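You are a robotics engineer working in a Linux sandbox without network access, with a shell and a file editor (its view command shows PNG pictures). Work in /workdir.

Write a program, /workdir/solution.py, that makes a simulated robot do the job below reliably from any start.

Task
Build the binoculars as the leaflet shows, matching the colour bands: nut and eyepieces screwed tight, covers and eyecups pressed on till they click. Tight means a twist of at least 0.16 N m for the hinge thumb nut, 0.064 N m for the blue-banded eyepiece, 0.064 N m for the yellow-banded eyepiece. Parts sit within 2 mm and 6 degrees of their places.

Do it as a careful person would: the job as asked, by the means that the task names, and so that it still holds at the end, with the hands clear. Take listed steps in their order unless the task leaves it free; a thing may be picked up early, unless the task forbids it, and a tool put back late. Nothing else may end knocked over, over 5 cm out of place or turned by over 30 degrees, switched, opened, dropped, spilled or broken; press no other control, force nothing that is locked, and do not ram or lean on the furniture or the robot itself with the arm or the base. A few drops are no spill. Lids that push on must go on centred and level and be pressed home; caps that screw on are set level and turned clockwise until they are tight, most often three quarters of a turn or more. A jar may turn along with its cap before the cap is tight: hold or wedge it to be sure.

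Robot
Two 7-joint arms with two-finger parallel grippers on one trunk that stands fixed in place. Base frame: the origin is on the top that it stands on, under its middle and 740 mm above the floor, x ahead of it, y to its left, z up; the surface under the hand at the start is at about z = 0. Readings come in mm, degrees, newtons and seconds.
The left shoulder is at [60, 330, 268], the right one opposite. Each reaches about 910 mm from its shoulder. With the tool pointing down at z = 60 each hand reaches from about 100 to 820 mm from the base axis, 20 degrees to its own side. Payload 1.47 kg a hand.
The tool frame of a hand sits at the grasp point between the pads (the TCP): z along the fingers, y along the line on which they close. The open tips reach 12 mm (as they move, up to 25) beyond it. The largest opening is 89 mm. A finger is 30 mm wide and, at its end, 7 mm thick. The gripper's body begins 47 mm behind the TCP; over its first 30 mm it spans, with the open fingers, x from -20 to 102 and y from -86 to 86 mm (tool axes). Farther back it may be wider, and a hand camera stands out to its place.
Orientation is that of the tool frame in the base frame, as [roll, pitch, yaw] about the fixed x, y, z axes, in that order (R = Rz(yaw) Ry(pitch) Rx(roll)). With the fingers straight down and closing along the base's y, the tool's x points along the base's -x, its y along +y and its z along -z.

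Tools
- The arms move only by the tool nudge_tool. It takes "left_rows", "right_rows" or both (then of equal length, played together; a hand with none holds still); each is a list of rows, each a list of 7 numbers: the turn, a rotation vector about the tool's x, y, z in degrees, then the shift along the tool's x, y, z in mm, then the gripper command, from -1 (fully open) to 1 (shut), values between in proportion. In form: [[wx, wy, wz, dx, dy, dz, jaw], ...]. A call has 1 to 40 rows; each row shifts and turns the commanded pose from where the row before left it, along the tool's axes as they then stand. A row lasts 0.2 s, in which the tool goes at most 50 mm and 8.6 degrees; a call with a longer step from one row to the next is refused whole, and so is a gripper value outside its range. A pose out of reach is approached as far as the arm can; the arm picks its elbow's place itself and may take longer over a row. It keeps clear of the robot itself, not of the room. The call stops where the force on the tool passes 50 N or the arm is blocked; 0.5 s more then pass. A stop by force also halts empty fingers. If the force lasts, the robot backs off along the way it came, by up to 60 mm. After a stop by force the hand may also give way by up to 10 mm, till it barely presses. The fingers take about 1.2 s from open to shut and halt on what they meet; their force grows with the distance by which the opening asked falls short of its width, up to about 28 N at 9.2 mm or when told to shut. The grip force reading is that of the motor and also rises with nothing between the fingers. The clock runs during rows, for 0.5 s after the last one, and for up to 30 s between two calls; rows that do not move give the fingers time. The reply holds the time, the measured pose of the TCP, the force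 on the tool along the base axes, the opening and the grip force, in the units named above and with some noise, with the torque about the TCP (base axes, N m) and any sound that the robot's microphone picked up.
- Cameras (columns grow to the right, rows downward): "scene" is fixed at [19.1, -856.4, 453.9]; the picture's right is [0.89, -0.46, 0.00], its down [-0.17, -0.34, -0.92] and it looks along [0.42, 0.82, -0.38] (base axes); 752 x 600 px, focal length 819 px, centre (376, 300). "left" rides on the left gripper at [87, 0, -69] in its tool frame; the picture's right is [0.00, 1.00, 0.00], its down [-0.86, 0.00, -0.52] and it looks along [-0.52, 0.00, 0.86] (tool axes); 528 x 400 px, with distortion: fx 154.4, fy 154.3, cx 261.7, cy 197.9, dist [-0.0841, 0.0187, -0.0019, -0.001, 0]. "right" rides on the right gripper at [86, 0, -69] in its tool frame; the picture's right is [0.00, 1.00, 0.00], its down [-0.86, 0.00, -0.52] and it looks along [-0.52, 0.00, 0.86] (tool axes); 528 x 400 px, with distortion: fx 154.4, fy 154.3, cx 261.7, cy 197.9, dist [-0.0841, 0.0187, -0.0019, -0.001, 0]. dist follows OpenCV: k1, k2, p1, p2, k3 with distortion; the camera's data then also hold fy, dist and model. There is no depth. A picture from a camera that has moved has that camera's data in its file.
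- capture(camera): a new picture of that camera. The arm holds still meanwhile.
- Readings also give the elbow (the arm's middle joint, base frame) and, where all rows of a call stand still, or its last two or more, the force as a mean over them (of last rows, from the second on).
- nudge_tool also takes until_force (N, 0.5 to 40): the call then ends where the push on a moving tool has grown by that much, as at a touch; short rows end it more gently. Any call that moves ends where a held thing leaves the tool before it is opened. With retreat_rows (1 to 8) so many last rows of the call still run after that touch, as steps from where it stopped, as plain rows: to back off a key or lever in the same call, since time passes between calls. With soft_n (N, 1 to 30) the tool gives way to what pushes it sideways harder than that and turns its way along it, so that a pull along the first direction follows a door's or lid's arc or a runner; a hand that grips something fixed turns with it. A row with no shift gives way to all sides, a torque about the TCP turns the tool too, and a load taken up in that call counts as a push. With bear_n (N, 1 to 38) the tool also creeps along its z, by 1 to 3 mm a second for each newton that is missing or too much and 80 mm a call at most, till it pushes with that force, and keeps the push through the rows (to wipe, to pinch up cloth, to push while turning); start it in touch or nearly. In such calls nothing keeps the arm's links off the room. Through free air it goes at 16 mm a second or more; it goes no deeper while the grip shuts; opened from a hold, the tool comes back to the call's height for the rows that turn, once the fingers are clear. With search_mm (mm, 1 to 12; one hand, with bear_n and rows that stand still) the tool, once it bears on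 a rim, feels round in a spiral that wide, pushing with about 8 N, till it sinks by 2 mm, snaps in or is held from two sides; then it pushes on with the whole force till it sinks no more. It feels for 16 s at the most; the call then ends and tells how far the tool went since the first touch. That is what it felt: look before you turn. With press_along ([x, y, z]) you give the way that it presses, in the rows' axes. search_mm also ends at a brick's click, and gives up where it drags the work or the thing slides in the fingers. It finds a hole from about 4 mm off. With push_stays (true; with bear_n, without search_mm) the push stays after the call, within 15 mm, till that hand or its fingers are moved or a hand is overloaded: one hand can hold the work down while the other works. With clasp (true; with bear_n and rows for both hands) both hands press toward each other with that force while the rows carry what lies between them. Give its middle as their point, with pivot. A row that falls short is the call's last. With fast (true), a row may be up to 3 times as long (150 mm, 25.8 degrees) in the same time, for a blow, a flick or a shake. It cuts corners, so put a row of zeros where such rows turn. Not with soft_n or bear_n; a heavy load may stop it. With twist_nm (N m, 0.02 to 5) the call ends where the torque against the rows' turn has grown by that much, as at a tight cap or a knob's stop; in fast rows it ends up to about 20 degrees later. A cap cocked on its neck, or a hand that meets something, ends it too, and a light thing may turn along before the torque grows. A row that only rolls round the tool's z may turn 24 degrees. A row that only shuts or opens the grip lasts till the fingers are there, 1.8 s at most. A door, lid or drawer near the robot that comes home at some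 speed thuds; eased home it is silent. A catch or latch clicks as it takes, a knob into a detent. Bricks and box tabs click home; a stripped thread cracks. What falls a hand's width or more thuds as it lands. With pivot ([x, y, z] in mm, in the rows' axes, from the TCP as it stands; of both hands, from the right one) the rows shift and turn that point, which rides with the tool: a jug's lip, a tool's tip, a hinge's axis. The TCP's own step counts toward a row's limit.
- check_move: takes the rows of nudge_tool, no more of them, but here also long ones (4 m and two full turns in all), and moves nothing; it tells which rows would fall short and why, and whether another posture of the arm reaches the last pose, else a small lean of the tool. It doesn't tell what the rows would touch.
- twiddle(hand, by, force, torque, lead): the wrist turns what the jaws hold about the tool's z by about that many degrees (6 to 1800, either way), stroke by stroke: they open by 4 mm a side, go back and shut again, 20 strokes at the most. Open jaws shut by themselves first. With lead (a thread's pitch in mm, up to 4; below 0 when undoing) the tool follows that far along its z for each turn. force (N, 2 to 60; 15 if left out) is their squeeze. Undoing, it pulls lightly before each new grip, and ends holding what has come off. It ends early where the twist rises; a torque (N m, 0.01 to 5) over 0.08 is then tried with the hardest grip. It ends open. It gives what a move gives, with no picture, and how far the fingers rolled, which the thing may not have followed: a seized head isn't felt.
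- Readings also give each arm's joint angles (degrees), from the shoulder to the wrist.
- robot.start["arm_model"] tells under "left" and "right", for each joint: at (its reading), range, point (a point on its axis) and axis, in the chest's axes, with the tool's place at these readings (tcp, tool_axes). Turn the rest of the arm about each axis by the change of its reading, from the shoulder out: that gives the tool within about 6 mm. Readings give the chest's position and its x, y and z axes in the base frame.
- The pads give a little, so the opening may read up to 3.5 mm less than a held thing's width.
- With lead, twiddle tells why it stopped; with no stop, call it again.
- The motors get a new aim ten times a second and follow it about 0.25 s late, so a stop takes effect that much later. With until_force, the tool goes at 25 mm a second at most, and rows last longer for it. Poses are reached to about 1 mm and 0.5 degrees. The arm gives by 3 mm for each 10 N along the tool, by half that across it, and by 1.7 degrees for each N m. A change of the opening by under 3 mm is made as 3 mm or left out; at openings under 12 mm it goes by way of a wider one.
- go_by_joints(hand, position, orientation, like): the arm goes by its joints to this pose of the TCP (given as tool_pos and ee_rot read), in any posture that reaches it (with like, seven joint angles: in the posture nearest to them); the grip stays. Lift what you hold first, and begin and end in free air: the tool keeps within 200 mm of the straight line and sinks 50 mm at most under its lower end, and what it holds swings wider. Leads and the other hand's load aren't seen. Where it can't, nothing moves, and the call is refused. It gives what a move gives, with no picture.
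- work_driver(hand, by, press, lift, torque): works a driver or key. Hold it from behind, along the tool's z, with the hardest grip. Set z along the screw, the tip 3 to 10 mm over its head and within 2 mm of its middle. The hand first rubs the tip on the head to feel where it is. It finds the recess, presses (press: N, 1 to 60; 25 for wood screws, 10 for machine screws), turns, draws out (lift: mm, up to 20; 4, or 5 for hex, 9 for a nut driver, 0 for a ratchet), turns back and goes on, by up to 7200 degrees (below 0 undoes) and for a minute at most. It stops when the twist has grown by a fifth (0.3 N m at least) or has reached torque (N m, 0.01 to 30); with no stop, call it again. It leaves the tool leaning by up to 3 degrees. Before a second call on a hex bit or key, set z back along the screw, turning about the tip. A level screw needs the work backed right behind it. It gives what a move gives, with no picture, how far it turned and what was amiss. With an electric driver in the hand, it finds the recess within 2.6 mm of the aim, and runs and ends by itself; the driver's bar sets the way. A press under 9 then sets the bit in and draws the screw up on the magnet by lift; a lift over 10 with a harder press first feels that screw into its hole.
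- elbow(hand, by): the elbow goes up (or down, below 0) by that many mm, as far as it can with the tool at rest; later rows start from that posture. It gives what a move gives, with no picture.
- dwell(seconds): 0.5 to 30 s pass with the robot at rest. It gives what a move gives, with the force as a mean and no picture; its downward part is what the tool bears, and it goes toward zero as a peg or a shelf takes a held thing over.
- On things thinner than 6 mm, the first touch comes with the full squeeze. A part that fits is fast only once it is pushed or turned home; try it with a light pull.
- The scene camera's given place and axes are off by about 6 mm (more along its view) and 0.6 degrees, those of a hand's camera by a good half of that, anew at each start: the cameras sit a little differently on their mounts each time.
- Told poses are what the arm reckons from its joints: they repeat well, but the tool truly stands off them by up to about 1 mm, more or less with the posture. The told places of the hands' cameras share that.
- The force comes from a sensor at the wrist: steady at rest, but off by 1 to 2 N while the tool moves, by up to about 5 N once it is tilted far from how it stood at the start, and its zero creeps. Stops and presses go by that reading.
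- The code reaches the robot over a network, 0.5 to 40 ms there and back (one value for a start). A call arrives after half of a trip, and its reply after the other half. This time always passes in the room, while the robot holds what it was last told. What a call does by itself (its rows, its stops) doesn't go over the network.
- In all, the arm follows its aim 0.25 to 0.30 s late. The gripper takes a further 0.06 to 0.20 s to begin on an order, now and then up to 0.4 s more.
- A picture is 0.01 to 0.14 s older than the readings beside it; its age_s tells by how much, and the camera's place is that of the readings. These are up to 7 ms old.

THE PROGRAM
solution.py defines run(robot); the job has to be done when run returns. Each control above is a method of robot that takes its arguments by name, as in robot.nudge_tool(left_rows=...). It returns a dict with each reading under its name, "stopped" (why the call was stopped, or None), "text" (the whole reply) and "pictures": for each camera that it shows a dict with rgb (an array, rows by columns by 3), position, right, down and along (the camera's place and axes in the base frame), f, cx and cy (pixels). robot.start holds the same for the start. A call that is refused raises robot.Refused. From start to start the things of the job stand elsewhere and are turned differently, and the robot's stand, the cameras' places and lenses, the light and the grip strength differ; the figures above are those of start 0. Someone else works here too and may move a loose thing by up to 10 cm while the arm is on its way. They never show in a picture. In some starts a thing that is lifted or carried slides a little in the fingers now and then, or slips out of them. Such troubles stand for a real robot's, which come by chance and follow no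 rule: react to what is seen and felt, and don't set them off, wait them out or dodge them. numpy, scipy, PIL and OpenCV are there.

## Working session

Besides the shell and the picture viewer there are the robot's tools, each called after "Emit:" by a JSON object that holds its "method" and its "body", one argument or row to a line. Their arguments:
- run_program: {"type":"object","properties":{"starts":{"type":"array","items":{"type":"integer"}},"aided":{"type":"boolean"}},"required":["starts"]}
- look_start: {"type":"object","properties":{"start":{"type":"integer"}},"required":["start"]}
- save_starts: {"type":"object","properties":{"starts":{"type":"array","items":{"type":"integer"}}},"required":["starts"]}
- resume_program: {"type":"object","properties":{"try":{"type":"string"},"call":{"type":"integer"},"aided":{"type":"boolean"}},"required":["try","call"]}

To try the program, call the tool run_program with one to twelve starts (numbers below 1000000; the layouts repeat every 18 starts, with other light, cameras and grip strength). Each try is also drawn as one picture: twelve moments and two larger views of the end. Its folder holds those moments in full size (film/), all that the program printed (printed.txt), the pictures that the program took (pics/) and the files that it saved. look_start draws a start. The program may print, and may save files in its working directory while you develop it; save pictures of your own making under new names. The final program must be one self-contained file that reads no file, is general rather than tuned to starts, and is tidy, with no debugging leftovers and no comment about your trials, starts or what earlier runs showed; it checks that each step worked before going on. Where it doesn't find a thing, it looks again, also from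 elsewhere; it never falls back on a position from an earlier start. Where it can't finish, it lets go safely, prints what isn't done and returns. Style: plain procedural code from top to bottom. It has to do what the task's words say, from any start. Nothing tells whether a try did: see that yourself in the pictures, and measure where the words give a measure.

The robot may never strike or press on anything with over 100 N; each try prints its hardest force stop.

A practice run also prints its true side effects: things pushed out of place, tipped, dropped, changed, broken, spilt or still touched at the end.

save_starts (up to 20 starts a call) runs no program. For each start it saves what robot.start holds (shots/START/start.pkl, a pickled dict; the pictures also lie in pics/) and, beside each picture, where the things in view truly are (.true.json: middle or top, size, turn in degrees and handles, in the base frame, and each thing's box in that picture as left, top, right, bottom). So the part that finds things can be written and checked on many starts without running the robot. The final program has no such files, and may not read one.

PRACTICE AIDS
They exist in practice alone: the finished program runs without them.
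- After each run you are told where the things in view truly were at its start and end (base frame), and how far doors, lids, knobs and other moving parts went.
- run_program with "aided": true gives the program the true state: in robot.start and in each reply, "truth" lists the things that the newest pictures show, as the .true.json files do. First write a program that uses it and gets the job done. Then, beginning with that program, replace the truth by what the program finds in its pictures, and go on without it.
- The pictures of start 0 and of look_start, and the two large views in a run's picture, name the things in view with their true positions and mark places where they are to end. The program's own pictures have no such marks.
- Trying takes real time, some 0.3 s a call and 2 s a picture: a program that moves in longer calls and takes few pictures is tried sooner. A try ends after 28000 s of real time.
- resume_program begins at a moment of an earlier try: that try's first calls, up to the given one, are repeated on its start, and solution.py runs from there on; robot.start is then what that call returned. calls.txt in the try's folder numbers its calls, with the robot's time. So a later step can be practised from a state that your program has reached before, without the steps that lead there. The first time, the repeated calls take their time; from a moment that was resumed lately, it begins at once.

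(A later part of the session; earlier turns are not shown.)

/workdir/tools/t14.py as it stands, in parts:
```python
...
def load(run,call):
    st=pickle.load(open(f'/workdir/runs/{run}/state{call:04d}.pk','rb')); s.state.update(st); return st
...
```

Emit:
{"method": "run_program", "body": {
  "starts": [504,505,506,507,508,509,510,511,512,513,514,515],
  "aided": false
}}

```text
start 504: the program ran to its end; ended at 1494 s after 764 calls; force stops 0; side effects: none; picture: runs/047_start504/film.png
truly, at the start (base frame, mm): hinge collar middle [410.0, 177.0, 7.0], turned 132.0 degrees; red hinge ring middle [388.0, -234.0, 5.0], turned -170.0 degrees; mounted prism middle [215.0, 195.0, 10.0], turned -47.0 degrees; bare prism middle [333.0, 180.0, 10.0], turned -53.0 degrees; dioptre ring middle [255.0, 339.0, 5.0], turned 156.0 degrees; mounted prism middle [393.0, -154.0, 10.0], turned 120.0 degrees; bare prism middle [404.0, -423.0, 10.0], turned -170.0 degrees; dioptre ring middle [410.0, -327.0, 5.0], turned -97.0 degrees; hinge thumb nut middle [112.0, -84.0, 7.0], turned -93.0 degrees; blue-banded prism cover middle [407.0, 16.0, 29.0], turned -116.0 degrees; blue-banded eyepiece middle [334.0, -171.0, 12.0], turned 135.0 degrees; rubber eyecup middle [108.0, 204.0, 9.0], turned -23.0 degrees; yellow-banded prism cover middle [277.0, -363.0, 29.0], turned 39.0 degrees; yellow-banded eyepiece middle [182.0, -222.0, 12.0], turned -157.0 degrees; rubber eyecup middle [429.0, -89.0, 9.0], turned 156.0 degrees; binocular body middle [316.0, -50.0, 57.0], turned -90.0 degrees
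truly, at the end (base frame, mm): hinge collar middle [316.0, -50.0, 79.0], turned 40.0 degrees; red hinge ring middle [316.0, -49.0, 91.0], turned -142.0 degrees; mounted prism middle [315.0, -13.0, 73.0], turned 0.0 degrees; bare prism middle [325.0, -95.0, 93.0], turned -90.0 degrees; dioptre ring middle [305.0, -85.0, 134.0], turned -84.0 degrees; mounted prism middle [315.0, -85.0, 73.0], turned 180.0 degrees; bare prism middle [325.0, -4.0, 93.0], turned 90.0 degrees; dioptre ring middle [305.0, -14.0, 134.0], turned -7.0 degrees; hinge thumb nut middle [316.0, -50.0, 103.0], turned -53.0 degrees; blue-banded prism cover middle [316.0, -4.0, 94.0], turned -90.0 degrees; blue-banded eyepiece middle [305.0, -14.0, 128.0], turned -57.0 degrees; rubber eyecup middle [305.0, -86.0, 149.0], turned -97.0 degrees; yellow-banded prism cover middle [316.0, -96.0, 94.0], turned -90.0 degrees; yellow-banded eyepiece middle [305.0, -86.0, 128.0], turned -84.0 degrees; rubber eyecup middle [305.0, -14.0, 149.0], turned -161.0 degrees; ribbed grip ring middle [355.0, -990.0, 13.0], turned -90.0 degrees
The binoculars are built.

start 505: the program ran to its end; ended at 1626 s after 822 calls; force stops 0; side effects: none; picture: runs/047_start505/film.png
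truly, at the start (base frame, mm): hinge collar middle [411.0, 106.0, 7.0], turned -173.0 degrees; red hinge ring middle [243.0, -137.0, 5.0], turned -106.0 degrees; mounted prism middle [230.0, 337.0, 10.0], turned 45.0 degrees; bare prism middle [339.0, 224.0, 10.0], turned 158.0 degrees; dioptre ring middle [451.0, 231.0, 5.0], turned 139.0 degrees; mounted prism middle [169.0, 34.0, 10.0], turned -142.0 degrees; bare prism middle [488.0, -193.0, 10.0], turned -122.0 degrees; dioptre ring middle [182.0, -310.0, 5.0], turned 130.0 degrees; hinge thumb nut middle [297.0, -174.0, 7.0], turned 153.0 degrees; blue-banded prism cover middle [449.0, 393.0, 29.0], turned 72.0 degrees; blue-banded eyepiece middle [232.0, 123.0, 12.0], turned 79.0 degrees; rubber eyecup middle [405.0, -119.0, 9.0], turned -32.0 degrees; yellow-banded prism cover middle [365.0, -356.0, 29.0], turned 43.0 degrees; yellow-banded eyepiece middle [174.0, -132.0, 12.0], turned -62.0 degrees; rubber eyecup middle [397.0, -37.0, 9.0], turned 160.0 degrees; binocular body middle [316.0, 0.0, 57.0], turned -90.0 degrees
truly, at the end (base frame, mm): red hinge ring middle [316.0, 0.0, 91.0], turned 147.0 degrees; dioptre ring middle [305.0, -36.0, 134.0], turned 39.0 degrees; hinge thumb nut middle [316.0, 0.0, 103.0], turned -130.0 degrees; blue-banded prism cover middle [317.0, 46.0, 94.0], turned -91.0 degrees; rubber eyecup middle [305.0, 37.0, 149.0], turned 44.0 degrees; yellow-banded prism cover middle [316.0, -46.0, 94.0], turned -91.0 degrees; yellow-banded eyepiece middle [305.0, -35.0, 128.0], turned -97.0 degrees; rubber eyecup middle [305.0, -35.0, 149.0], turned 74.0 degrees; ribbed grip ring middle [355.0, -940.0, 13.0], turned -90.0 degrees
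The binoculars are built.

start 506: the program ran to its end; ended at 1658 s after 855 calls; force stops 0; side effects: none; picture: runs/047_start506/film.png
truly, at the start (base frame, mm): hinge collar middle [498.0, 239.0, 7.0], turned 168.0 degrees; red hinge ring middle [434.0, -379.0, 5.0], turned -117.0 degrees; mounted prism middle [332.0, 194.0, 10.0], turned 56.0 degrees; bare prism middle [237.0, -65.0, 10.0], turned -145.0 degrees; dioptre ring middle [305.0, 93.0, 5.0], turned 4.0 degrees; mounted prism middle [217.0, -2.0, 10.0], turned -24.0 degrees; bare prism middle [453.0, -58.0, 10.0], turned -60.0 degrees; dioptre ring middle [308.0, -206.0, 5.0], turned 115.0 degrees; hinge thumb nut middle [374.0, -193.0, 7.0], turned -8.0 degrees; blue-banded prism cover middle [405.0, 63.0, 29.0], turned -146.0 degrees; blue-banded eyepiece middle [352.0, 285.0, 12.0], turned 83.0 degrees; rubber eyecup middle [199.0, 180.0, 9.0], turned -148.0 degrees; yellow-banded prism cover middle [223.0, -202.0, 29.0], turned -123.0 degrees; yellow-banded eyepiece middle [415.0, -149.0, 12.0], turned -6.0 degrees; rubber eyecup middle [265.0, -417.0, 9.0], turned -82.0 degrees; binocular leaflet middle [608.0, -139.0, 133.0], turned -85.0 degrees
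truly, at the end (base frame, mm): hinge collar middle [316.0, -50.0, 79.0], turned -44.0 degrees; red hinge ring middle [316.0, -50.0, 91.0], turned -135.0 degrees; dioptre ring middle [305.0, -86.0, 134.0], turned 4.0 degrees; dioptre ring middle [305.0, -14.0, 134.0], turned 70.0 degrees; hinge thumb nut middle [316.0, -50.0, 103.0], turned 156.0 degrees; blue-banded prism cover middle [316.0, -4.0, 94.0], turned -90.0 degrees; blue-banded eyepiece middle [305.0, -14.0, 128.0], turned 164.0 degrees; rubber eyecup middle [305.0, -14.0, 149.0], turned -75.0 degrees; yellow-banded prism cover middle [316.0, -96.0, 94.0], turned -90.0 degrees; yellow-banded eyepiece middle [305.0, -86.0, 128.0], turned 180.0 degrees; rubber eyecup middle [305.0, -86.0, 149.0], turned -79.0 degrees; ribbed grip ring middle [355.0, -990.0, 13.0], turned -90.0 degrees
The binoculars are built.

start 507: the program ran to its end; ended at 1528 s after 801 calls; force stops 0; side effects: none; picture: runs/047_start507/film.png
truly, at the start (base frame, mm): hinge collar middle [278.0, 322.0, 7.0], turned -72.0 degrees; red hinge ring middle [255.0, -103.0, 5.0], turned -45.0 degrees; mounted prism middle [306.0, 200.0, 10.0], turned 52.0 degrees; bare prism middle [243.0, -25.0, 10.0], turned -73.0 degrees; dioptre ring middle [417.0, 47.0, 5.0], turned 89.0 degrees; mounted prism middle [411.0, -133.0, 10.0], turned -16.0 degrees; bare prism middle [369.0, 175.0, 10.0], turned -106.0 degrees; dioptre ring middle [312.0, -75.0, 5.0], turned 164.0 degrees; hinge thumb nut middle [444.0, 195.0, 7.0], turned -5.0 degrees; blue-banded prism cover middle [440.0, 297.0, 29.0], turned 29.0 degrees; blue-banded eyepiece middle [174.0, 345.0, 12.0], turned -127.0 degrees; rubber eyecup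 middle [332.0, 294.0, 9.0], turned 22.0 degrees; yellow-banded prism cover middle [317.0, -307.0, 29.0], turned -47.0 degrees; yellow-banded eyepiece middle [176.0, 20.0, 12.0], turned -174.0 degrees; rubber eyecup middle [420.0, -239.0, 9.0], turned -68.0 degrees; binocular body middle [316.0, 50.0, 57.0], turned -90.0 degrees
truly, at the end (base frame, mm): red hinge ring middle [317.0, 49.0, 91.0], turned -168.0 degrees; dioptre ring middle [305.0, 14.0, 134.0], turned 169.0 degrees; hinge thumb nut middle [316.0, 50.0, 103.0], turned 46.0 degrees; blue-banded prism cover middle [317.0, 96.0, 94.0], turned -90.0 degrees; blue-banded eyepiece middle [305.0, 86.0, 128.0], turned 162.0 degrees; rubber eyecup middle [305.0, 14.0, 149.0], turned 141.0 degrees; yellow-banded prism cover middle [316.0, 4.0, 94.0], turned -90.0 degrees; yellow-banded eyepiece middle [305.0, 14.0, 128.0], turned 152.0 degrees; rubber eyecup middle [305.0, 86.0, 149.0], turned -9.0 degrees; ribbed grip ring middle [355.0, -890.0, 13.0], turned -90.0 degrees
The binoculars are built.

start 508: the program ran to its end; ended at 1840 s after 894 calls; force stops 0; side effects: none; picture: runs/047_start508/film.png
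truly, at the start (base frame, mm): hinge collar middle [217.0, -200.0, 7.0], turned 4.0 degrees; red hinge ring middle [405.0, -108.0, 5.0], turned -47.0 degrees; mounted prism middle [463.0, -37.0, 10.0], turned 5.0 degrees; bare prism middle [234.0, 309.0, 10.0], turned 17.0 degrees; dioptre ring middle [161.0, 273.0, 5.0], turned -77.0 degrees; mounted prism middle [149.0, -93.0, 10.0], turned -170.0 degrees; bare prism middle [503.0, -353.0, 10.0], turned 169.0 degrees; dioptre ring middle [238.0, -11.0, 5.0], turned 16.0 degrees; hinge thumb nut middle [234.0, -271.0, 7.0], turned -14.0 degrees; blue-banded prism cover middle [125.0, 93.0, 29.0], turned -156.0 degrees; blue-banded eyepiece middle [386.0, -187.0, 12.0], turned 15.0 degrees; rubber eyecup middle [224.0, 97.0, 9.0], turned 158.0 degrees; yellow-banded prism cover middle [412.0, -277.0, 29.0], turned 27.0 degrees; yellow-banded eyepiece middle [359.0, 121.0, 12.0], turned 90.0 degrees; rubber eyecup middle [327.0, -230.0, 9.0], turned -19.0 degrees; binocular body middle [316.0, -50.0, 57.0], turned -90.0 degrees
truly, at the end (base frame, mm): red hinge ring middle [317.0, -51.0, 91.0], turned -125.0 degrees; dioptre ring middle [305.0, -15.0, 134.0], turned 14.0 degrees; dioptre ring middle [305.0, -86.0, 134.0], turned 106.0 degrees; hinge thumb nut middle [316.0, -51.0, 103.0], turned 42.0 degrees; blue-banded prism cover middle [316.0, -5.0, 94.0], turned -90.0 degrees; blue-banded eyepiece middle [305.0, -15.0, 128.0], turned -98.0 degrees; rubber eyecup middle [305.0, -15.0, 149.0], turned -157.0 degrees; yellow-banded prism cover middle [316.0, -97.0, 94.0], turned -90.0 degrees; yellow-banded eyepiece middle [305.0, -87.0, 128.0], turned -77.0 degrees; rubber eyecup middle [305.0, -87.0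, 149.0], turned -131.0 degrees; ribbed grip ring middle [355.0, -990.0, 13.0], turned -90.0 degrees
The binoculars are built.

start 509: the program ran to its end; ended at 1526 s after 794 calls; force stops 0; side effects: none; picture: runs/047_start509/film.png
truly, at the start (base frame, mm): hinge collar middle [463.0, -106.0, 7.0], turned 105.0 degrees; red hinge ring middle [375.0, -472.0, 5.0], turned -104.0 degrees; mounted prism middle [523.0, 179.0, 10.0], turned -175.0 degrees; bare prism middle [461.0, -31.0, 10.0], turned 21.0 degrees; dioptre ring middle [408.0, 86.0, 5.0], turned -161.0 degrees; mounted prism middle [280.0, -288.0, 10.0], turned -170.0 degrees; bare prism middle [218.0, -143.0, 10.0], turned -13.0 degrees; dioptre ring middle [320.0, -418.0, 5.0], turned -72.0 degrees; hinge thumb nut middle [478.0, -191.0, 7.0], turned 28.0 degrees; blue-banded prism cover middle [299.0, 189.0, 29.0], turned -14.0 degrees; blue-banded eyepiece middle [407.0, -160.0, 12.0], turned -32.0 degrees; rubber eyecup middle [225.0, 23.0, 9.0], turned -92.0 degrees; yellow-banded prism cover middle [231.0, -428.0, 29.0], turned -141.0 degrees; yellow-banded eyepiece middle [454.0, 23.0, 12.0], turned 100.0 degrees; rubber eyecup middle [387.0, -363.0, 9.0], turned 30.0 degrees; binocular leaflet middle [616.0, -149.0, 133.0], turned -91.0 degrees
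truly, at the end (base frame, mm): red hinge ring middle [317.0, -100.0, 91.0], turned -15.0 degrees; dioptre ring middle [306.0, -64.0, 134.0], turned 64.0 degrees; dioptre ring middle [306.0, -136.0, 134.0], turned -87.0 degrees; hinge thumb nut middle [317.0, -100.0, 103.0], turned 63.0 degrees; blue-banded prism cover middle [317.0, -54.0, 94.0], turned -90.0 degrees; blue-banded eyepiece middle [306.0, -64.0, 127.0], turned 90.0 degrees; rubber eyecup middle [306.0, -64.0, 148.0], turned -92.0 degrees; yellow-banded prism cover middle [317.0, -146.0, 94.0], turned -90.0 degrees; yellow-banded eyepiece middle [306.0, -136.0, 128.0], turned 33.0 degrees; rubber eyecup middle [306.0, -136.0, 149.0], turned 90.0 degrees; ribbed grip ring middle [355.0, -1040.0, 13.0], turned -90.0 degrees
The binoculars are built.

start 510: the program ran to its end; ended at 1515 s after 778 calls; force stops 0; side effects: none; picture: runs/047_start510/film.png
truly, at the start (base frame, mm): hinge collar middle [408.0, 288.0, 7.0], turned -179.0 degrees; red hinge ring middle [455.0, -289.0, 5.0], turned -103.0 degrees; mounted prism middle [300.0, 325.0, 10.0], turned 154.0 degrees; bare prism middle [350.0, 247.0, 10.0], turned -68.0 degrees; dioptre ring middle [188.0, 60.0, 5.0], turned -89.0 degrees; mounted prism middle [373.0, -114.0, 10.0], turned -8.0 degrees; bare prism middle [276.0, -259.0, 10.0], turned -37.0 degrees; dioptre ring middle [391.0, -231.0, 5.0], turned 97.0 degrees; hinge thumb nut middle [425.0, -128.0, 7.0], turned 9.0 degrees; blue-banded prism cover middle [76.0, 176.0, 29.0], turned -98.0 degrees; blue-banded eyepiece middle [266.0, 196.0, 12.0], turned 86.0 degrees; rubber eyecup middle [377.0, 24.0, 9.0], turned -148.0 degrees; yellow-banded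 prism cover middle [193.0, -293.0, 29.0], turned 104.0 degrees; yellow-banded eyepiece middle [152.0, -65.0, 12.0], turned -119.0 degrees; rubber eyecup middle [85.0, -65.0, 9.0], turned -163.0 degrees; binocular body middle [266.0, 0.0, 57.0], turned -90.0 degrees
truly, at the end (base frame, mm): red hinge ring middle [265.0, 0.0, 91.0], turned -105.0 degrees; dioptre ring middle [255.0, -36.0, 134.0], turned -4.0 degrees; dioptre ring middle [254.0, 36.0, 134.0], turned 143.0 degrees; hinge thumb nut middle [265.0, 0.0, 103.0], turned 45.0 degrees; blue-banded prism cover middle [266.0, 46.0, 94.0], turned -90.0 degrees; blue-banded eyepiece middle [255.0, 36.0, 128.0], turned -166.0 degrees; rubber eyecup middle [254.0, -36.0, 149.0], turned 121.0 degrees; yellow-banded prism cover middle [265.0, -46.0, 94.0], turned -90.0 degrees; yellow-banded eyepiece middle [254.0, -36.0, 128.0], turned 175.0 degrees; rubber eyecup middle [255.0, 36.0, 149.0], turned 135.0 degrees; ribbed grip ring middle [305.0, -940.0, 13.0], turned -90.0 degrees; sealed lens paper pack middle [610.0, -820.0, 23.0], turned -85.0 degrees
The binoculars are built.

start 511: the program ran to its end; ended at 1518 s after 782 calls; force stops 0; side effects: none; picture: runs/047_start511/film.png
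truly, at the start (base frame, mm): hinge collar middle [505.0, 273.0, 7.0], turned 122.0 degrees; red hinge ring middle [270.0, -156.0, 5.0], turned -97.0 degrees; mounted prism middle [283.0, 15.0, 10.0], turned 0.0 degrees; bare prism middle [96.0, 28.0, 10.0], turned 149.0 degrees; dioptre ring middle [282.0, 244.0, 5.0], turned 157.0 degrees; mounted prism middle [394.0, -344.0, 10.0], turned -177.0 degrees; dioptre ring middle [345.0, -151.0, 5.0], turned 83.0 degrees; hinge thumb nut middle [321.0, 139.0, 7.0], turned -63.0 degrees; blue-banded prism cover middle [202.0, 356.0, 29.0], turned -108.0 degrees; blue-banded eyepiece middle [163.0, 233.0, 12.0], turned 54.0 degrees; rubber eyecup middle [133.0, 159.0, 9.0], turned 153.0 degrees; yellow-banded prism cover middle [339.0, -243.0, 29.0], turned 108.0 degrees; yellow-banded eyepiece middle [119.0, -188.0, 12.0], turned -93.0 degrees; rubber eyecup middle [284.0, -339.0, 9.0], turned 41.0 degrees; binocular leaflet middle [520.0, -67.0, 133.0], turned -96.0 degrees; sealed swab pack middle [565.0, 400.0, 25.0], turned -82.0 degrees
truly, at the end (base frame, mm): red hinge ring middle [215.0, -1.0, 91.0], turned -30.0 degrees; dioptre ring middle [205.0, -36.0, 134.0], turned -158.0 degrees; dioptre ring middle [205.0, 36.0, 134.0], turned 53.0 degrees; hinge thumb nut middle [216.0, -1.0, 103.0], turned 12.0 degrees; blue-banded prism cover middle [216.0, 45.0, 94.0], turned -90.0 degrees; blue-banded eyepiece middle [205.0, 35.0, 128.0], turned -128.0 degrees; rubber eyecup middle [205.0, 35.0, 149.0], turned -146.0 degrees; yellow-banded prism cover middle [216.0, -47.0, 94.0], turned -90.0 degrees; yellow-banded eyepiece middle [205.0, -37.0, 128.0], turned 25.0 degrees; rubber eyecup middle [205.0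, -37.0, 149.0], turned 25.0 degrees; ribbed grip ring middle [255.0, -940.0, 13.0], turned -90.0 degrees; sealed lens paper pack middle [560.0, -820.0, 23.0], turned -85.0 degrees
The binoculars are built.

start 512: the program ran to its end; ended at 1849 s after 944 calls; force stops 0; side effects: none; picture: runs/047_start512/film.png
truly, at the start (base frame, mm): hinge collar middle [241.0, 367.0, 7.0], turned 144.0 degrees; red hinge ring middle [228.0, -17.0, 5.0], turned -30.0 degrees; mounted prism middle [113.0, 17.0, 10.0], turned 27.0 degrees; bare prism middle [121.0, 166.0, 10.0], turned -69.0 degrees; dioptre ring middle [311.0, 278.0, 5.0], turned -80.0 degrees; mounted prism middle [304.0, 106.0, 10.0], turned 13.0 degrees; bare prism middle [351.0, 197.0, 10.0], turned -46.0 degrees; dioptre ring middle [335.0, -171.0, 5.0], turned -19.0 degrees; hinge thumb nut middle [282.0, -240.0, 7.0], turned -151.0 degrees; blue-banded prism cover middle [206.0, 471.0, 29.0], turned 151.0 degrees; blue-banded eyepiece middle [284.0, 12.0, 12.0], turned -74.0 degrees; rubber eyecup middle [120.0, 81.0, 9.0], turned -80.0 degrees; yellow-banded prism cover middle [138.0, -167.0, 29.0], turned -15.0 degrees; yellow-banded eyepiece middle [292.0, -82.0, 12.0], turned 119.0 degrees; rubber eyecup middle [258.0, -178.0, 9.0], turned -108.0 degrees; binocular leaflet middle [506.0, 33.0, 133.0], turned -93.0 degrees
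truly, at the end (base frame, mm): red hinge ring middle [216.0, 99.0, 91.0], turned 159.0 degrees; dioptre ring middle [205.0, 63.0, 134.0], turned -50.0 degrees; dioptre ring middle [205.0, 135.0, 134.0], turned -79.0 degrees; hinge thumb nut middle [216.0, 99.0, 103.0], turned -133.0 degrees; blue-banded prism cover middle [216.0, 145.0, 94.0], turned -90.0 degrees; blue-banded eyepiece middle [205.0, 135.0, 128.0], turned 49.0 degrees; rubber eyecup middle [205.0, 63.0, 149.0], turned 43.0 degrees; yellow-banded prism cover middle [216.0, 53.0, 94.0], turned -90.0 degrees; yellow-banded eyepiece middle [205.0, 63.0, 128.0], turned -178.0 degrees; rubber eyecup middle [205.0, 135.0, 149.0], turned 147.0 degrees; ribbed grip ring middle [255.0, -840.0, 13.0], turned -90.0 degrees; sealed lens paper pack middle [560.0, -720.0, 23.0], turned -85.0 degrees
The binoculars are built.

start 513: the program ran to its end; ended at 1474 s after 760 calls; force stops 0; side effects: none; picture: runs/047_start513/film.png
truly, at the start (base frame, mm): hinge collar middle [397.0, -233.0, 7.0], turned 164.0 degrees; red hinge ring middle [195.0, -330.0, 5.0], turned -76.0 degrees; mounted prism middle [311.0, 97.0, 10.0], turned -167.0 degrees; bare prism middle [226.0, 92.0, 10.0], turned 89.0 degrees; dioptre ring middle [409.0, 165.0, 5.0], turned -35.0 degrees; mounted prism middle [179.0, -100.0, 10.0], turned -138.0 degrees; bare prism middle [110.0, -47.0, 10.0], turned -157.0 degrees; dioptre ring middle [490.0, -46.0, 5.0], turned -75.0 degrees; hinge thumb nut middle [251.0, -139.0, 7.0], turned 136.0 degrees; blue-banded prism cover middle [188.0, 274.0, 29.0], turned -149.0 degrees; blue-banded eyepiece middle [134.0, 131.0, 12.0], turned 170.0 degrees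; rubber eyecup middle [473.0, 53.0, 9.0], turned 100.0 degrees; yellow-banded prism cover middle [482.0, -293.0, 29.0], turned 124.0 degrees; yellow-banded eyepiece middle [206.0, -234.0, 12.0], turned 31.0 degrees; rubber eyecup middle [407.0, -98.0, 9.0], turned -70.0 degrees; binocular body middle [316.0, -50.0, 57.0], turned -90.0 degrees
truly, at the end (base frame, mm): red hinge ring middle [317.0, -50.0, 91.0], turned 166.0 degrees; hinge thumb nut middle [316.0, -50.0, 103.0], turned 45.0 degrees; blue-banded prism cover middle [317.0, -4.0, 94.0], turned -91.0 degrees; blue-banded eyepiece middle [306.0, -14.0, 128.0], turned 151.0 degrees; rubber eyecup middle [306.0, -14.0, 149.0], turned 166.0 degrees; yellow-banded prism cover middle [316.0, -96.0, 94.0], turned -91.0 degrees; yellow-banded eyepiece middle [305.0, -86.0, 127.0], turned 161.0 degrees; rubber eyecup middle [305.0, -86.0, 149.0], turned 67.0 degrees; ribbed grip ring middle [355.0, -990.0, 13.0], turned -90.0 degrees
The binoculars are built.

start 514: the program ran to its end; ended at 1483 s after 777 calls; force stops 0; side effects: none; picture: runs/047_start514/film.png
truly, at the start (base frame, mm): hinge collar middle [355.0, 222.0, 7.0], turned 87.0 degrees; red hinge ring middle [397.0, -86.0, 5.0], turned -21.0 degrees; mounted prism middle [106.0, 55.0, 10.0], turned -98.0 degrees; bare prism middle [394.0, 314.0, 10.0], turned -155.0 degrees; dioptre ring middle [180.0, 250.0, 5.0], turned 123.0 degrees; mounted prism middle [277.0, -208.0, 10.0], turned -49.0 degrees; bare prism middle [493.0, -209.0, 10.0], turned 93.0 degrees; dioptre ring middle [247.0, -92.0, 5.0], turned 20.0 degrees; hinge thumb nut middle [135.0, -162.0, 7.0], turned -7.0 degrees; blue-banded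 prism cover middle [277.0, 114.0, 29.0], turned 100.0 degrees; blue-banded eyepiece middle [469.0, -89.0, 12.0], turned -20.0 degrees; rubber eyecup middle [472.0, -33.0, 9.0], turned -92.0 degrees; yellow-banded prism cover middle [395.0, -275.0, 29.0], turned 3.0 degrees; yellow-banded eyepiece middle [358.0, 75.0, 12.0], turned 147.0 degrees; rubber eyecup middle [427.0, 74.0, 9.0], turned -95.0 degrees; binocular body middle [316.0, -50.0, 57.0], turned -90.0 degrees
truly, at the end (base frame, mm): red hinge ring middle [316.0, -50.0, 91.0], turned -110.0 degrees; dioptre ring middle [305.0, -15.0, 134.0], turned 34.0 degrees; dioptre ring middle [305.0, -86.0, 134.0], turned 112.0 degrees; hinge thumb nut middle [316.0, -50.0, 103.0], turned 63.0 degrees; blue-banded prism cover middle [316.0, -4.0, 94.0], turned -90.0 degrees; blue-banded eyepiece middle [305.0, -14.0, 127.0], turned -62.0 degrees; rubber eyecup middle [305.0, -86.0, 149.0], turned 173.0 degrees; yellow-banded prism cover middle [316.0, -96.0, 94.0], turned -90.0 degrees; yellow-banded eyepiece middle [305.0, -86.0, 128.0], turned -94.0 degrees; rubber eyecup middle [305.0, -14.0, 149.0], turned 131.0 degrees; ribbed grip ring middle [355.0, -990.0, 13.0], turned -90.0 degrees
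The binoculars are built.

start 515: the program ran to its end; ended at 1599 s after 805 calls; force stops 0; side effects: none; picture: runs/047_start515/film.png
truly, at the start (base frame, mm): hinge collar middle [339.0, 98.0, 7.0], turned 178.0 degrees; red hinge ring middle [231.0, -319.0, 5.0], turned 1.0 degrees; mounted prism middle [254.0, 182.0, 10.0], turned -36.0 degrees; bare prism middle [48.0, 103.0, 10.0], turned 39.0 degrees; dioptre ring middle [317.0, 330.0, 5.0], turned 166.0 degrees; mounted prism middle [151.0, -51.0, 10.0], turned 74.0 degrees; bare prism middle [229.0, -457.0, 10.0], turned -47.0 degrees; dioptre ring middle [365.0, -415.0, 5.0], turned 144.0 degrees; hinge thumb nut middle [428.0, -90.0, 7.0], turned 127.0 degrees; blue-banded prism cover middle [448.0, 250.0, 29.0], turned 141.0 degrees; blue-banded eyepiece middle [167.0, 12.0, 12.0], turned -54.0 degrees; rubber eyecup middle [235.0, 82.0, 9.0], turned 172.0 degrees; yellow-banded prism cover middle [329.0, -234.0, 29.0], turned 72.0 degrees; yellow-banded eyepiece middle [342.0, 20.0, 12.0], turned 113.0 degrees; rubber eyecup middle [114.0, -131.0, 9.0], turned 178.0 degrees; binocular body middle [266.0, -50.0, 57.0], turned -90.0 degrees
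truly, at the end (base frame, mm): red hinge ring middle [266.0, -50.0, 91.0], turned 73.0 degrees; dioptre ring middle [256.0, -86.0, 134.0], turned 31.0 degrees; dioptre ring middle [256.0, -14.0, 134.0], turned -126.0 degrees; hinge thumb nut middle [266.0, -50.0, 103.0], turned 163.0 degrees; blue-banded prism cover middle [267.0, -4.0, 94.0], turned -90.0 degrees; blue-banded eyepiece middle [256.0, -14.0, 127.0], turned -57.0 degrees; rubber eyecup middle [255.0, -86.0, 149.0], turned -14.0 degrees; yellow-banded prism cover middle [266.0, -96.0, 94.0], turned -90.0 degrees; yellow-banded eyepiece middle [255.0, -86.0, 127.0], turned 179.0 degrees; rubber eyecup middle [255.0, -14.0, 149.0], turned -77.0 degrees; ribbed grip ring middle [305.0, -990.0, 13.0], turned -90.0 degrees
The binoculars are built.
```

```bash
cd /workdir; ls runs/047_start505 runs/047_start505/film; for s in runs/047_start5*; do echo $s $(cat $s/printed.txt | tr '\n' ' ') $(ls $s/pics | wc -l); done; tail -5 runs/047_start505/calls.txt | cut -c1-300; cp solution.py solution_047_final.py
```

```text
runs/047_start505:
calls.txt
film
film.png
pics
printed.txt
solution.py

runs/047_start505/film:
00_0s.png
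01_53s.png
02_102s.png
03_187s.png
04_264s.png
05_374s.png
06_572s.png
07_792s.png
08_1036s.png
09_1212s.png
10_1416s.png
11_1626s.png
runs/047_start504 The binoculars are built. 166
runs/047_start505 The binoculars are built. 182
runs/047_start506 The binoculars are built. 190
runs/047_start507 The binoculars are built. 148
runs/047_start508 The binoculars are built. 210
runs/047_start509 The binoculars are built. 190
runs/047_start510 The binoculars are built. 144
runs/047_start511 The binoculars are built. 144
runs/047_start512 The binoculars are built. 198
runs/047_start513 The binoculars are built. 142
runs/047_start514 The binoculars are built. 144
runs/047_start515 The binoculars are built. 178
818 1616.6 s nudge_tool
819 1618.0 s nudge_tool
820 1618.1 s check_move
821 1624.2 s nudge_tool
822 1626.0 s go_by_joints
```

View /workdir/runs/047_start505/film.png

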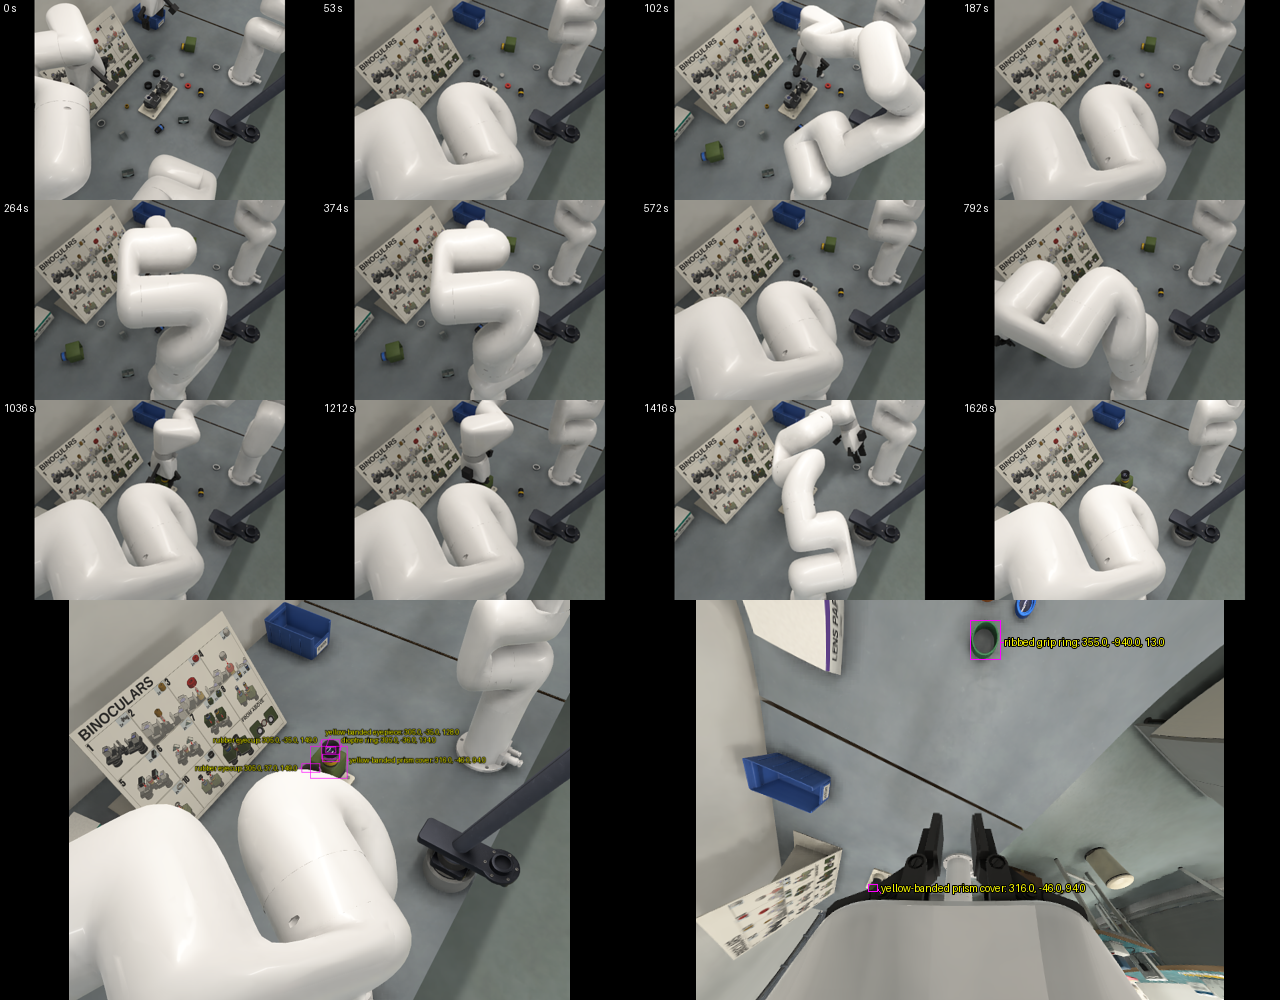

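```bash
cd /workdir && ls runs/047_start505/pics | head -8; cat runs/047_start505/pics/$(ls runs/047_start505/pics | grep json | tail -1); echo; grep -n "capture\|print(" solution.py; sed -n '/^def run(robot)/,$p' solution.py; awk '{print $4}' runs/047_start505/calls.txt | sort | uniq -c
```

```text
000_left.json
000_left.png
000_right.json
000_right.png
000_scene.json
000_scene.png
012_right.json
012_right.png
{"position": [545.0, -244.6, 130.0], "right": [0.1702, -0.9854, 0.0048], "down": [-0.8438, -0.1433, 0.5172], "along": [-0.5089, -0.0921, -0.8559], "f": 154.4, "cx": 261.7, "cy": 197.9, "fy": 154.3, "dist": [-0.0841, 0.0187, -0.0019, -0.001, 0], "model": "radial", "age_s": 0.033}
265:    picture = command("capture", camera=hand)["pictures"][hand]
446:def footprint(part, points):
562:        apart = [footprint(other, part["place"]) for other in found] + [outside(r + 8, part["place"] - at) for at, r, _ in PILLARS]
571:    known = [footprint(part, MAP) - (26 if "cover" in part["kind"] else 9) for part in state["parts"]]
866:    layers += [(part["place"][2] + extent(part)[2]) * (footprint(part, MAP) < 1)
1083:        if risky or any(maps[0][footprint(there, MAP) < margin].any() for there, margin in zip(path, (-3, -3, -2, 1))):
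1257:                                                 if other is not part and footprint(other, part["place"]) < 90])
1657:    print("Not done: " + ", ".join(missing) if missing else "The binoculars are built.")
def run(robot):
    state.update(robot=robot, reply=robot.start, jaw=dict.fromkeys(SIDE, -1.0), mount_error=dict.fromkeys(SIDE, np.zeros(6)),
                 body=np.zeros(3), pin={}, parts=[], fitted=[], misses=[], spots=[], clicks=0,
                 furniture=np.clip(2.4 * (MAP[..., 0] - 390), 140, 272))
    state.update(aim={hand: tool_pose(hand) for hand in SIDE}, mount={hand: nominal_mount(hand) for hand in SIDE})
    if get_bearings():
        for kind, seat, entry in STEPS:
            if not do_step(kind, np.array(seat, float), entry):
                break
    missing = [kind + " not fitted" for kind, _, _ in STEPS[len(state["fitted"]):]]
    if not missing and not all_catches_hold():
        missing = ["a cover or an eyecup not heard to click"]
    for hand in nearest_hand_first():
        park(hand, tuck=0)
    print("Not done: " + ", ".join(missing) if missing else "The binoculars are built.")
     88 capture
     93 check_move
     30 go_by_joints
    611 nudge_tool
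```

```bash
cd /workdir && wc -l src/*.py && cat mk.sh && cat tools/dev.py
```

```text
   61 src/a_head.py
  188 src/b_arm.py
   45 src/c_cam.py
   65 src/d_map.py
   90 src/d_parts.py
  131 src/e_find.py
  188 src/f_fit.py
   81 src/f_mount.py
  294 src/g_plan.py
  264 src/h_take.py
  250 src/i_fit.py
 1657 total
#!/bin/bash
# mk.sh [final | statefile [last]]
cd /workdir
if [ "$1" = final ]; then cat src/*.py > solution.py; else (cat src/*.py tools/dev.py; echo "RESUME='$1'; LAST=${2:-99}") > solution.py; fi
python3 -m py_compile solution.py && wc -l solution.py


# ---- development hooks
import pickle, sys, time, traceback
np.set_printoptions(precision=1, suppress=True, linewidth=200)
LOG = open('log.txt', 'w', buffering=1); KEPT = []; CALLS = [0]
def note(*a): print(*a, file=LOG)
def slim(o):
    if isinstance(o, dict): return {k: (v.astype(np.uint8) if k == 'rgb' else slim(v)) for k, v in o.items() if k not in ('slopes', 'open', 'view', 'tones')}
    if isinstance(o, (list, tuple)): return [slim(v) for v in o]
    return o.copy() if isinstance(o, np.ndarray) else o
def brief(o):
    if isinstance(o, dict) and 'spec' in o: return f"<{o['hand']} {o['purpose']} {o['part']['kind']} {o['part']['place'][:2]} {o['part']['heading']:.0f} spec{np.array(o['spec'])} c{o['cost']:.1f}" + (f" held{o['held'][0]}" if 'held' in o else '') + '>'
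    if isinstance(o, dict) and 'kind' in o: return f"<{o['kind']} {o['place'][:2]} {o['heading']:.0f} fit{o.get('fit',0):.2f} sup{o.get('support',0):.2f}{' p%d r%d' % (o['pitch'], o['roll']) if o['pitch'] else ''}>"
    if isinstance(o, np.ndarray): return str(o) if o.size < 4 else str(np.array(angles_of(o))) if o.shape == (3, 3) else '..'
    if isinstance(o, list): return f'[{len(o)}]'
    if isinstance(o, tuple): return '(' + ' '.join(map(brief, o)) + ')'
    if isinstance(o, float): return f'{o:.2f}'
    return str(o)[:40]
_command = command
def command(name, **k):
    r = _command(name, **k); CALLS[0] += 1; state['last'] = r
    if r.get('clock', 0) > 3900 and not RESUME: raise TimeoutError('dev time cap')
    if name in ('capture', 'check_move') and 'heard' in r.get('text', ''): note('      HEARD in', name, [l for l in r['text'].split('\n') if 'heard' in l])
    if name == 'capture':
        T = r.get('truth') or []
        for t in T: state.setdefault('truth', {})[t['name'] + str(round(t['centre'][0] / 30)) + str(round(t['centre'][1] / 30))] = t
        return r
    h = k.get('hand') or ('left' if 'left_rows' in k else 'right')
    if name == 'check_move':
        if h + ' hand would fall short' in r: note('      SHORT', h, str(r[h + ' hand would fall short'])[:200])
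        return r
    rows = k.get(h + '_rows', []); snd = [l[:80] for l in r['text'].split('\n') if l.startswith('heard')]
    note(f"      {CALLS[0]} {r['clock']:.0f}s {h[0]} {name[:5]}{len(rows)}", *[f'{a[:5]}={v:.2f}' for a, v in k.items() if isinstance(v, (int, float))], np.array(r[h + '_tool_pos']), np.array(angles_of(tool_pose(h)[1])), 'F', np.array(r[h + '_wrist_force']), 'M', r[h + '_moment'], 'gap', r[h + '_finger_gap'], *(['q', np.round(r[h + '_joint angles']).astype(int)] if len(rows) > 7 and len(k) == 1 or not rows else []), ('STOP ' + r['stopped'][:70]) if r['stopped'] else '', *snd)
    return r
_take_view = take_view
def take_view(hand):
    v = _take_view(hand); f = sys._getframe(1); f = f.f_back if f.f_code.co_name == 'close_view' else f; grip = f.f_locals.get('grip')
    v['tag'] = f.f_locals.get('tag', f.f_code.co_name); v['truth'] = state['last'].get('truth'); v['call'] = CALLS[0]; v['step'] = len(state['fitted'])
    k = slim(v); k['grip'] = slim(grip); k['pin'] = slim(state['pin']); k['parts'] = slim(state['parts'])
    if hand in state['pin']: aim(k)
    pickle.dump(k, open(f'view{CALLS[0]:04d}.pkl', 'wb'))
    if grip and v['truth']:
        near = min(v['truth'], key=lambda t: np.linalg.norm(np.array(t['centre']) - (tool_pose(hand)[0] + 15 * tool_pose(hand)[1][:, 2] if 'held' in grip else grip['part']['place'])))
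        note('     truth', v['tag'], near['name'], near['centre'], near['yaw'], near['tilt'], 'in tool', (np.array(near['centre']) - tool_pose(hand)[0]) @ tool_pose(hand)[1])
    return v
def traced(name):
    f = globals()[name]
    def g(*a, **k):
        t = time.process_time(); r = f(*a, **k)
        note(f"@{CALLS[0]} {state['reply']['clock']:.0f}s", name, *map(brief, a), '->', brief(r), f'cpu{time.process_time()-t:.0f}')
        if name == 'look_at': note('     looked', brief(a[0]['part']))
        if name == 'take_stock': note(*['\n   ' + brief(p) for p in state['parts']])
        if name == 'calibrate': note('   ', state['mount_error'][a[0]], state['pin'][a[0]])
        if name in ('do_step', 'get_bearings', 'put_down'): pickle.dump(slim({k: v for k, v in state.items() if k not in ('robot', 'reply', 'last')}), open(f'state{CALLS[0]:04d}.pk', 'wb'))
        return r
    globals()[name] = g
def peek(name, after):
    f = globals()[name]
    def g(grip, *a):
        if not after and holds(grip) and AIDED[0]: _peek(grip, name)
        r = f(grip, *a)
        if after and AIDED[0]: _peek(dict(grip, held=r), name)
        return r
    globals()[name] = g
def _peek(grip, tag): take_view(grip['hand'])
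AIDED = [False]
peek('seat_in_hand', 1); peek('feel_in', 0); peek('let_go', 0)
for _n in 'calibrate take_stock get_bearings choose_grip look_at take put_down shove get_clear press_home feel_in screw_tight push touch_top grip_again comes_off fit_held do_step'.split():
    if _n in globals(): traced(_n)
_measure = measure
def measure(part, views, *a):
    r = _measure(part, views, *a)
    if sys._getframe(1).f_code.co_name == 'take': note('     measured', brief(r))
    return r
_run = run
def run(robot):
    AIDED[0] = 'truth' in robot.start
    try:
        if RESUME:
            state.update(misses=[], spots=[], clicks=0); state.update(pickle.load(open(RESUME, 'rb')), robot=robot, reply=robot.start); [p.update(pitch=90 * p['lying'], roll=(p.get('roll', 0) + 270) % 360 * p['lying'], hand='left') for p in state['parts'] + state['fitted'] if 'pitch' not in p]; CALLS[0] = int(RESUME[-7:-3]); state['aim'] = {h: tool_pose(h) for h in SIDE}
            for kind, seat, entry in STEPS[len(state['fitted']):LAST]:
                if not do_step(kind, np.array(seat, float), entry): print('FAILED', kind); break
        else:
            del STEPS[99:]; _run(robot)
    except Exception:
        note(traceback.format_exc()); print(traceback.format_exc()[-600:])
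```

```bash
cd /workdir && cat > tools/bodyviews.py <<'EOF'
import sys, glob, json, os, numpy as np, cv2
BODY={0:(316,-50),1:(316,0),2:(316,-50),3:(316,50),4:(316,-50),5:(316,-100),6:(266,0),7:(216,0),8:(216,100),9:(316,-50),10:(316,-50),11:(266,-50)}
def crop(js, target, half=85, px=200):
    c=json.load(open(js)); P=np.array(c['position']); R=np.array([c['right'],c['down'],c['along']])
    d=target-P; dist=np.linalg.norm(d); z=d/dist
    x=np.cross(z,[0,0,1.]); x=x/np.linalg.norm(x); y=np.cross(z,x)
    g=np.linspace(-half,half,px); X,Y=np.meshgrid(g,g)
    pts=(d+X[...,None]*x+Y[...,None]*y)@R.T
    if (pts[...,2]<=5).any(): return None
    uv,_=cv2.projectPoints(pts.reshape(-1,3),np.zeros(3),np.zeros(3),np.array([[c['f'],0,c['cx']],[0,c.get('fy',c['f']),c['cy']],[0,0,1]]),np.array(c.get('dist',[0]*5),float))
    uv=uv.reshape(px,px,2).astype(np.float32); m=uv[px//2,px//2]
    if not(25<m[0]<503 and 20<m[1]<300): return None
    im=cv2.imread(js[:-5]+'.png')
    return dist, cv2.remap(im,uv[...,0],uv[...,1],cv2.INTER_CUBIC)
if __name__=='__main__':
    run=sys.argv[1]; L=int(run.split('start')[1])%18
    out=[]
    for js in sorted(glob.glob(run+'/pics/*.json')):
        if 'scene' in js: continue
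        r=crop(js,np.array([*BODY[L],90.]),px=150)
        if r and r[0]<float(sys.argv[2]):
            im=r[1]; cv2.putText(im,os.path.basename(js)[:5]+' %d'%r[0],(2,12),0,.4,(0,255,255),1); out.append(im)
    while len(out)%10: out.append(np.zeros_like(out[0]))
    cv2.imwrite('v/bv.png',np.vstack([np.hstack(out[i:i+10]) for i in range(0,len(out),10)]))
    print(len(out))
EOF
python3 tools/bodyviews.py runs/047_start505 330
```

```text
40
```

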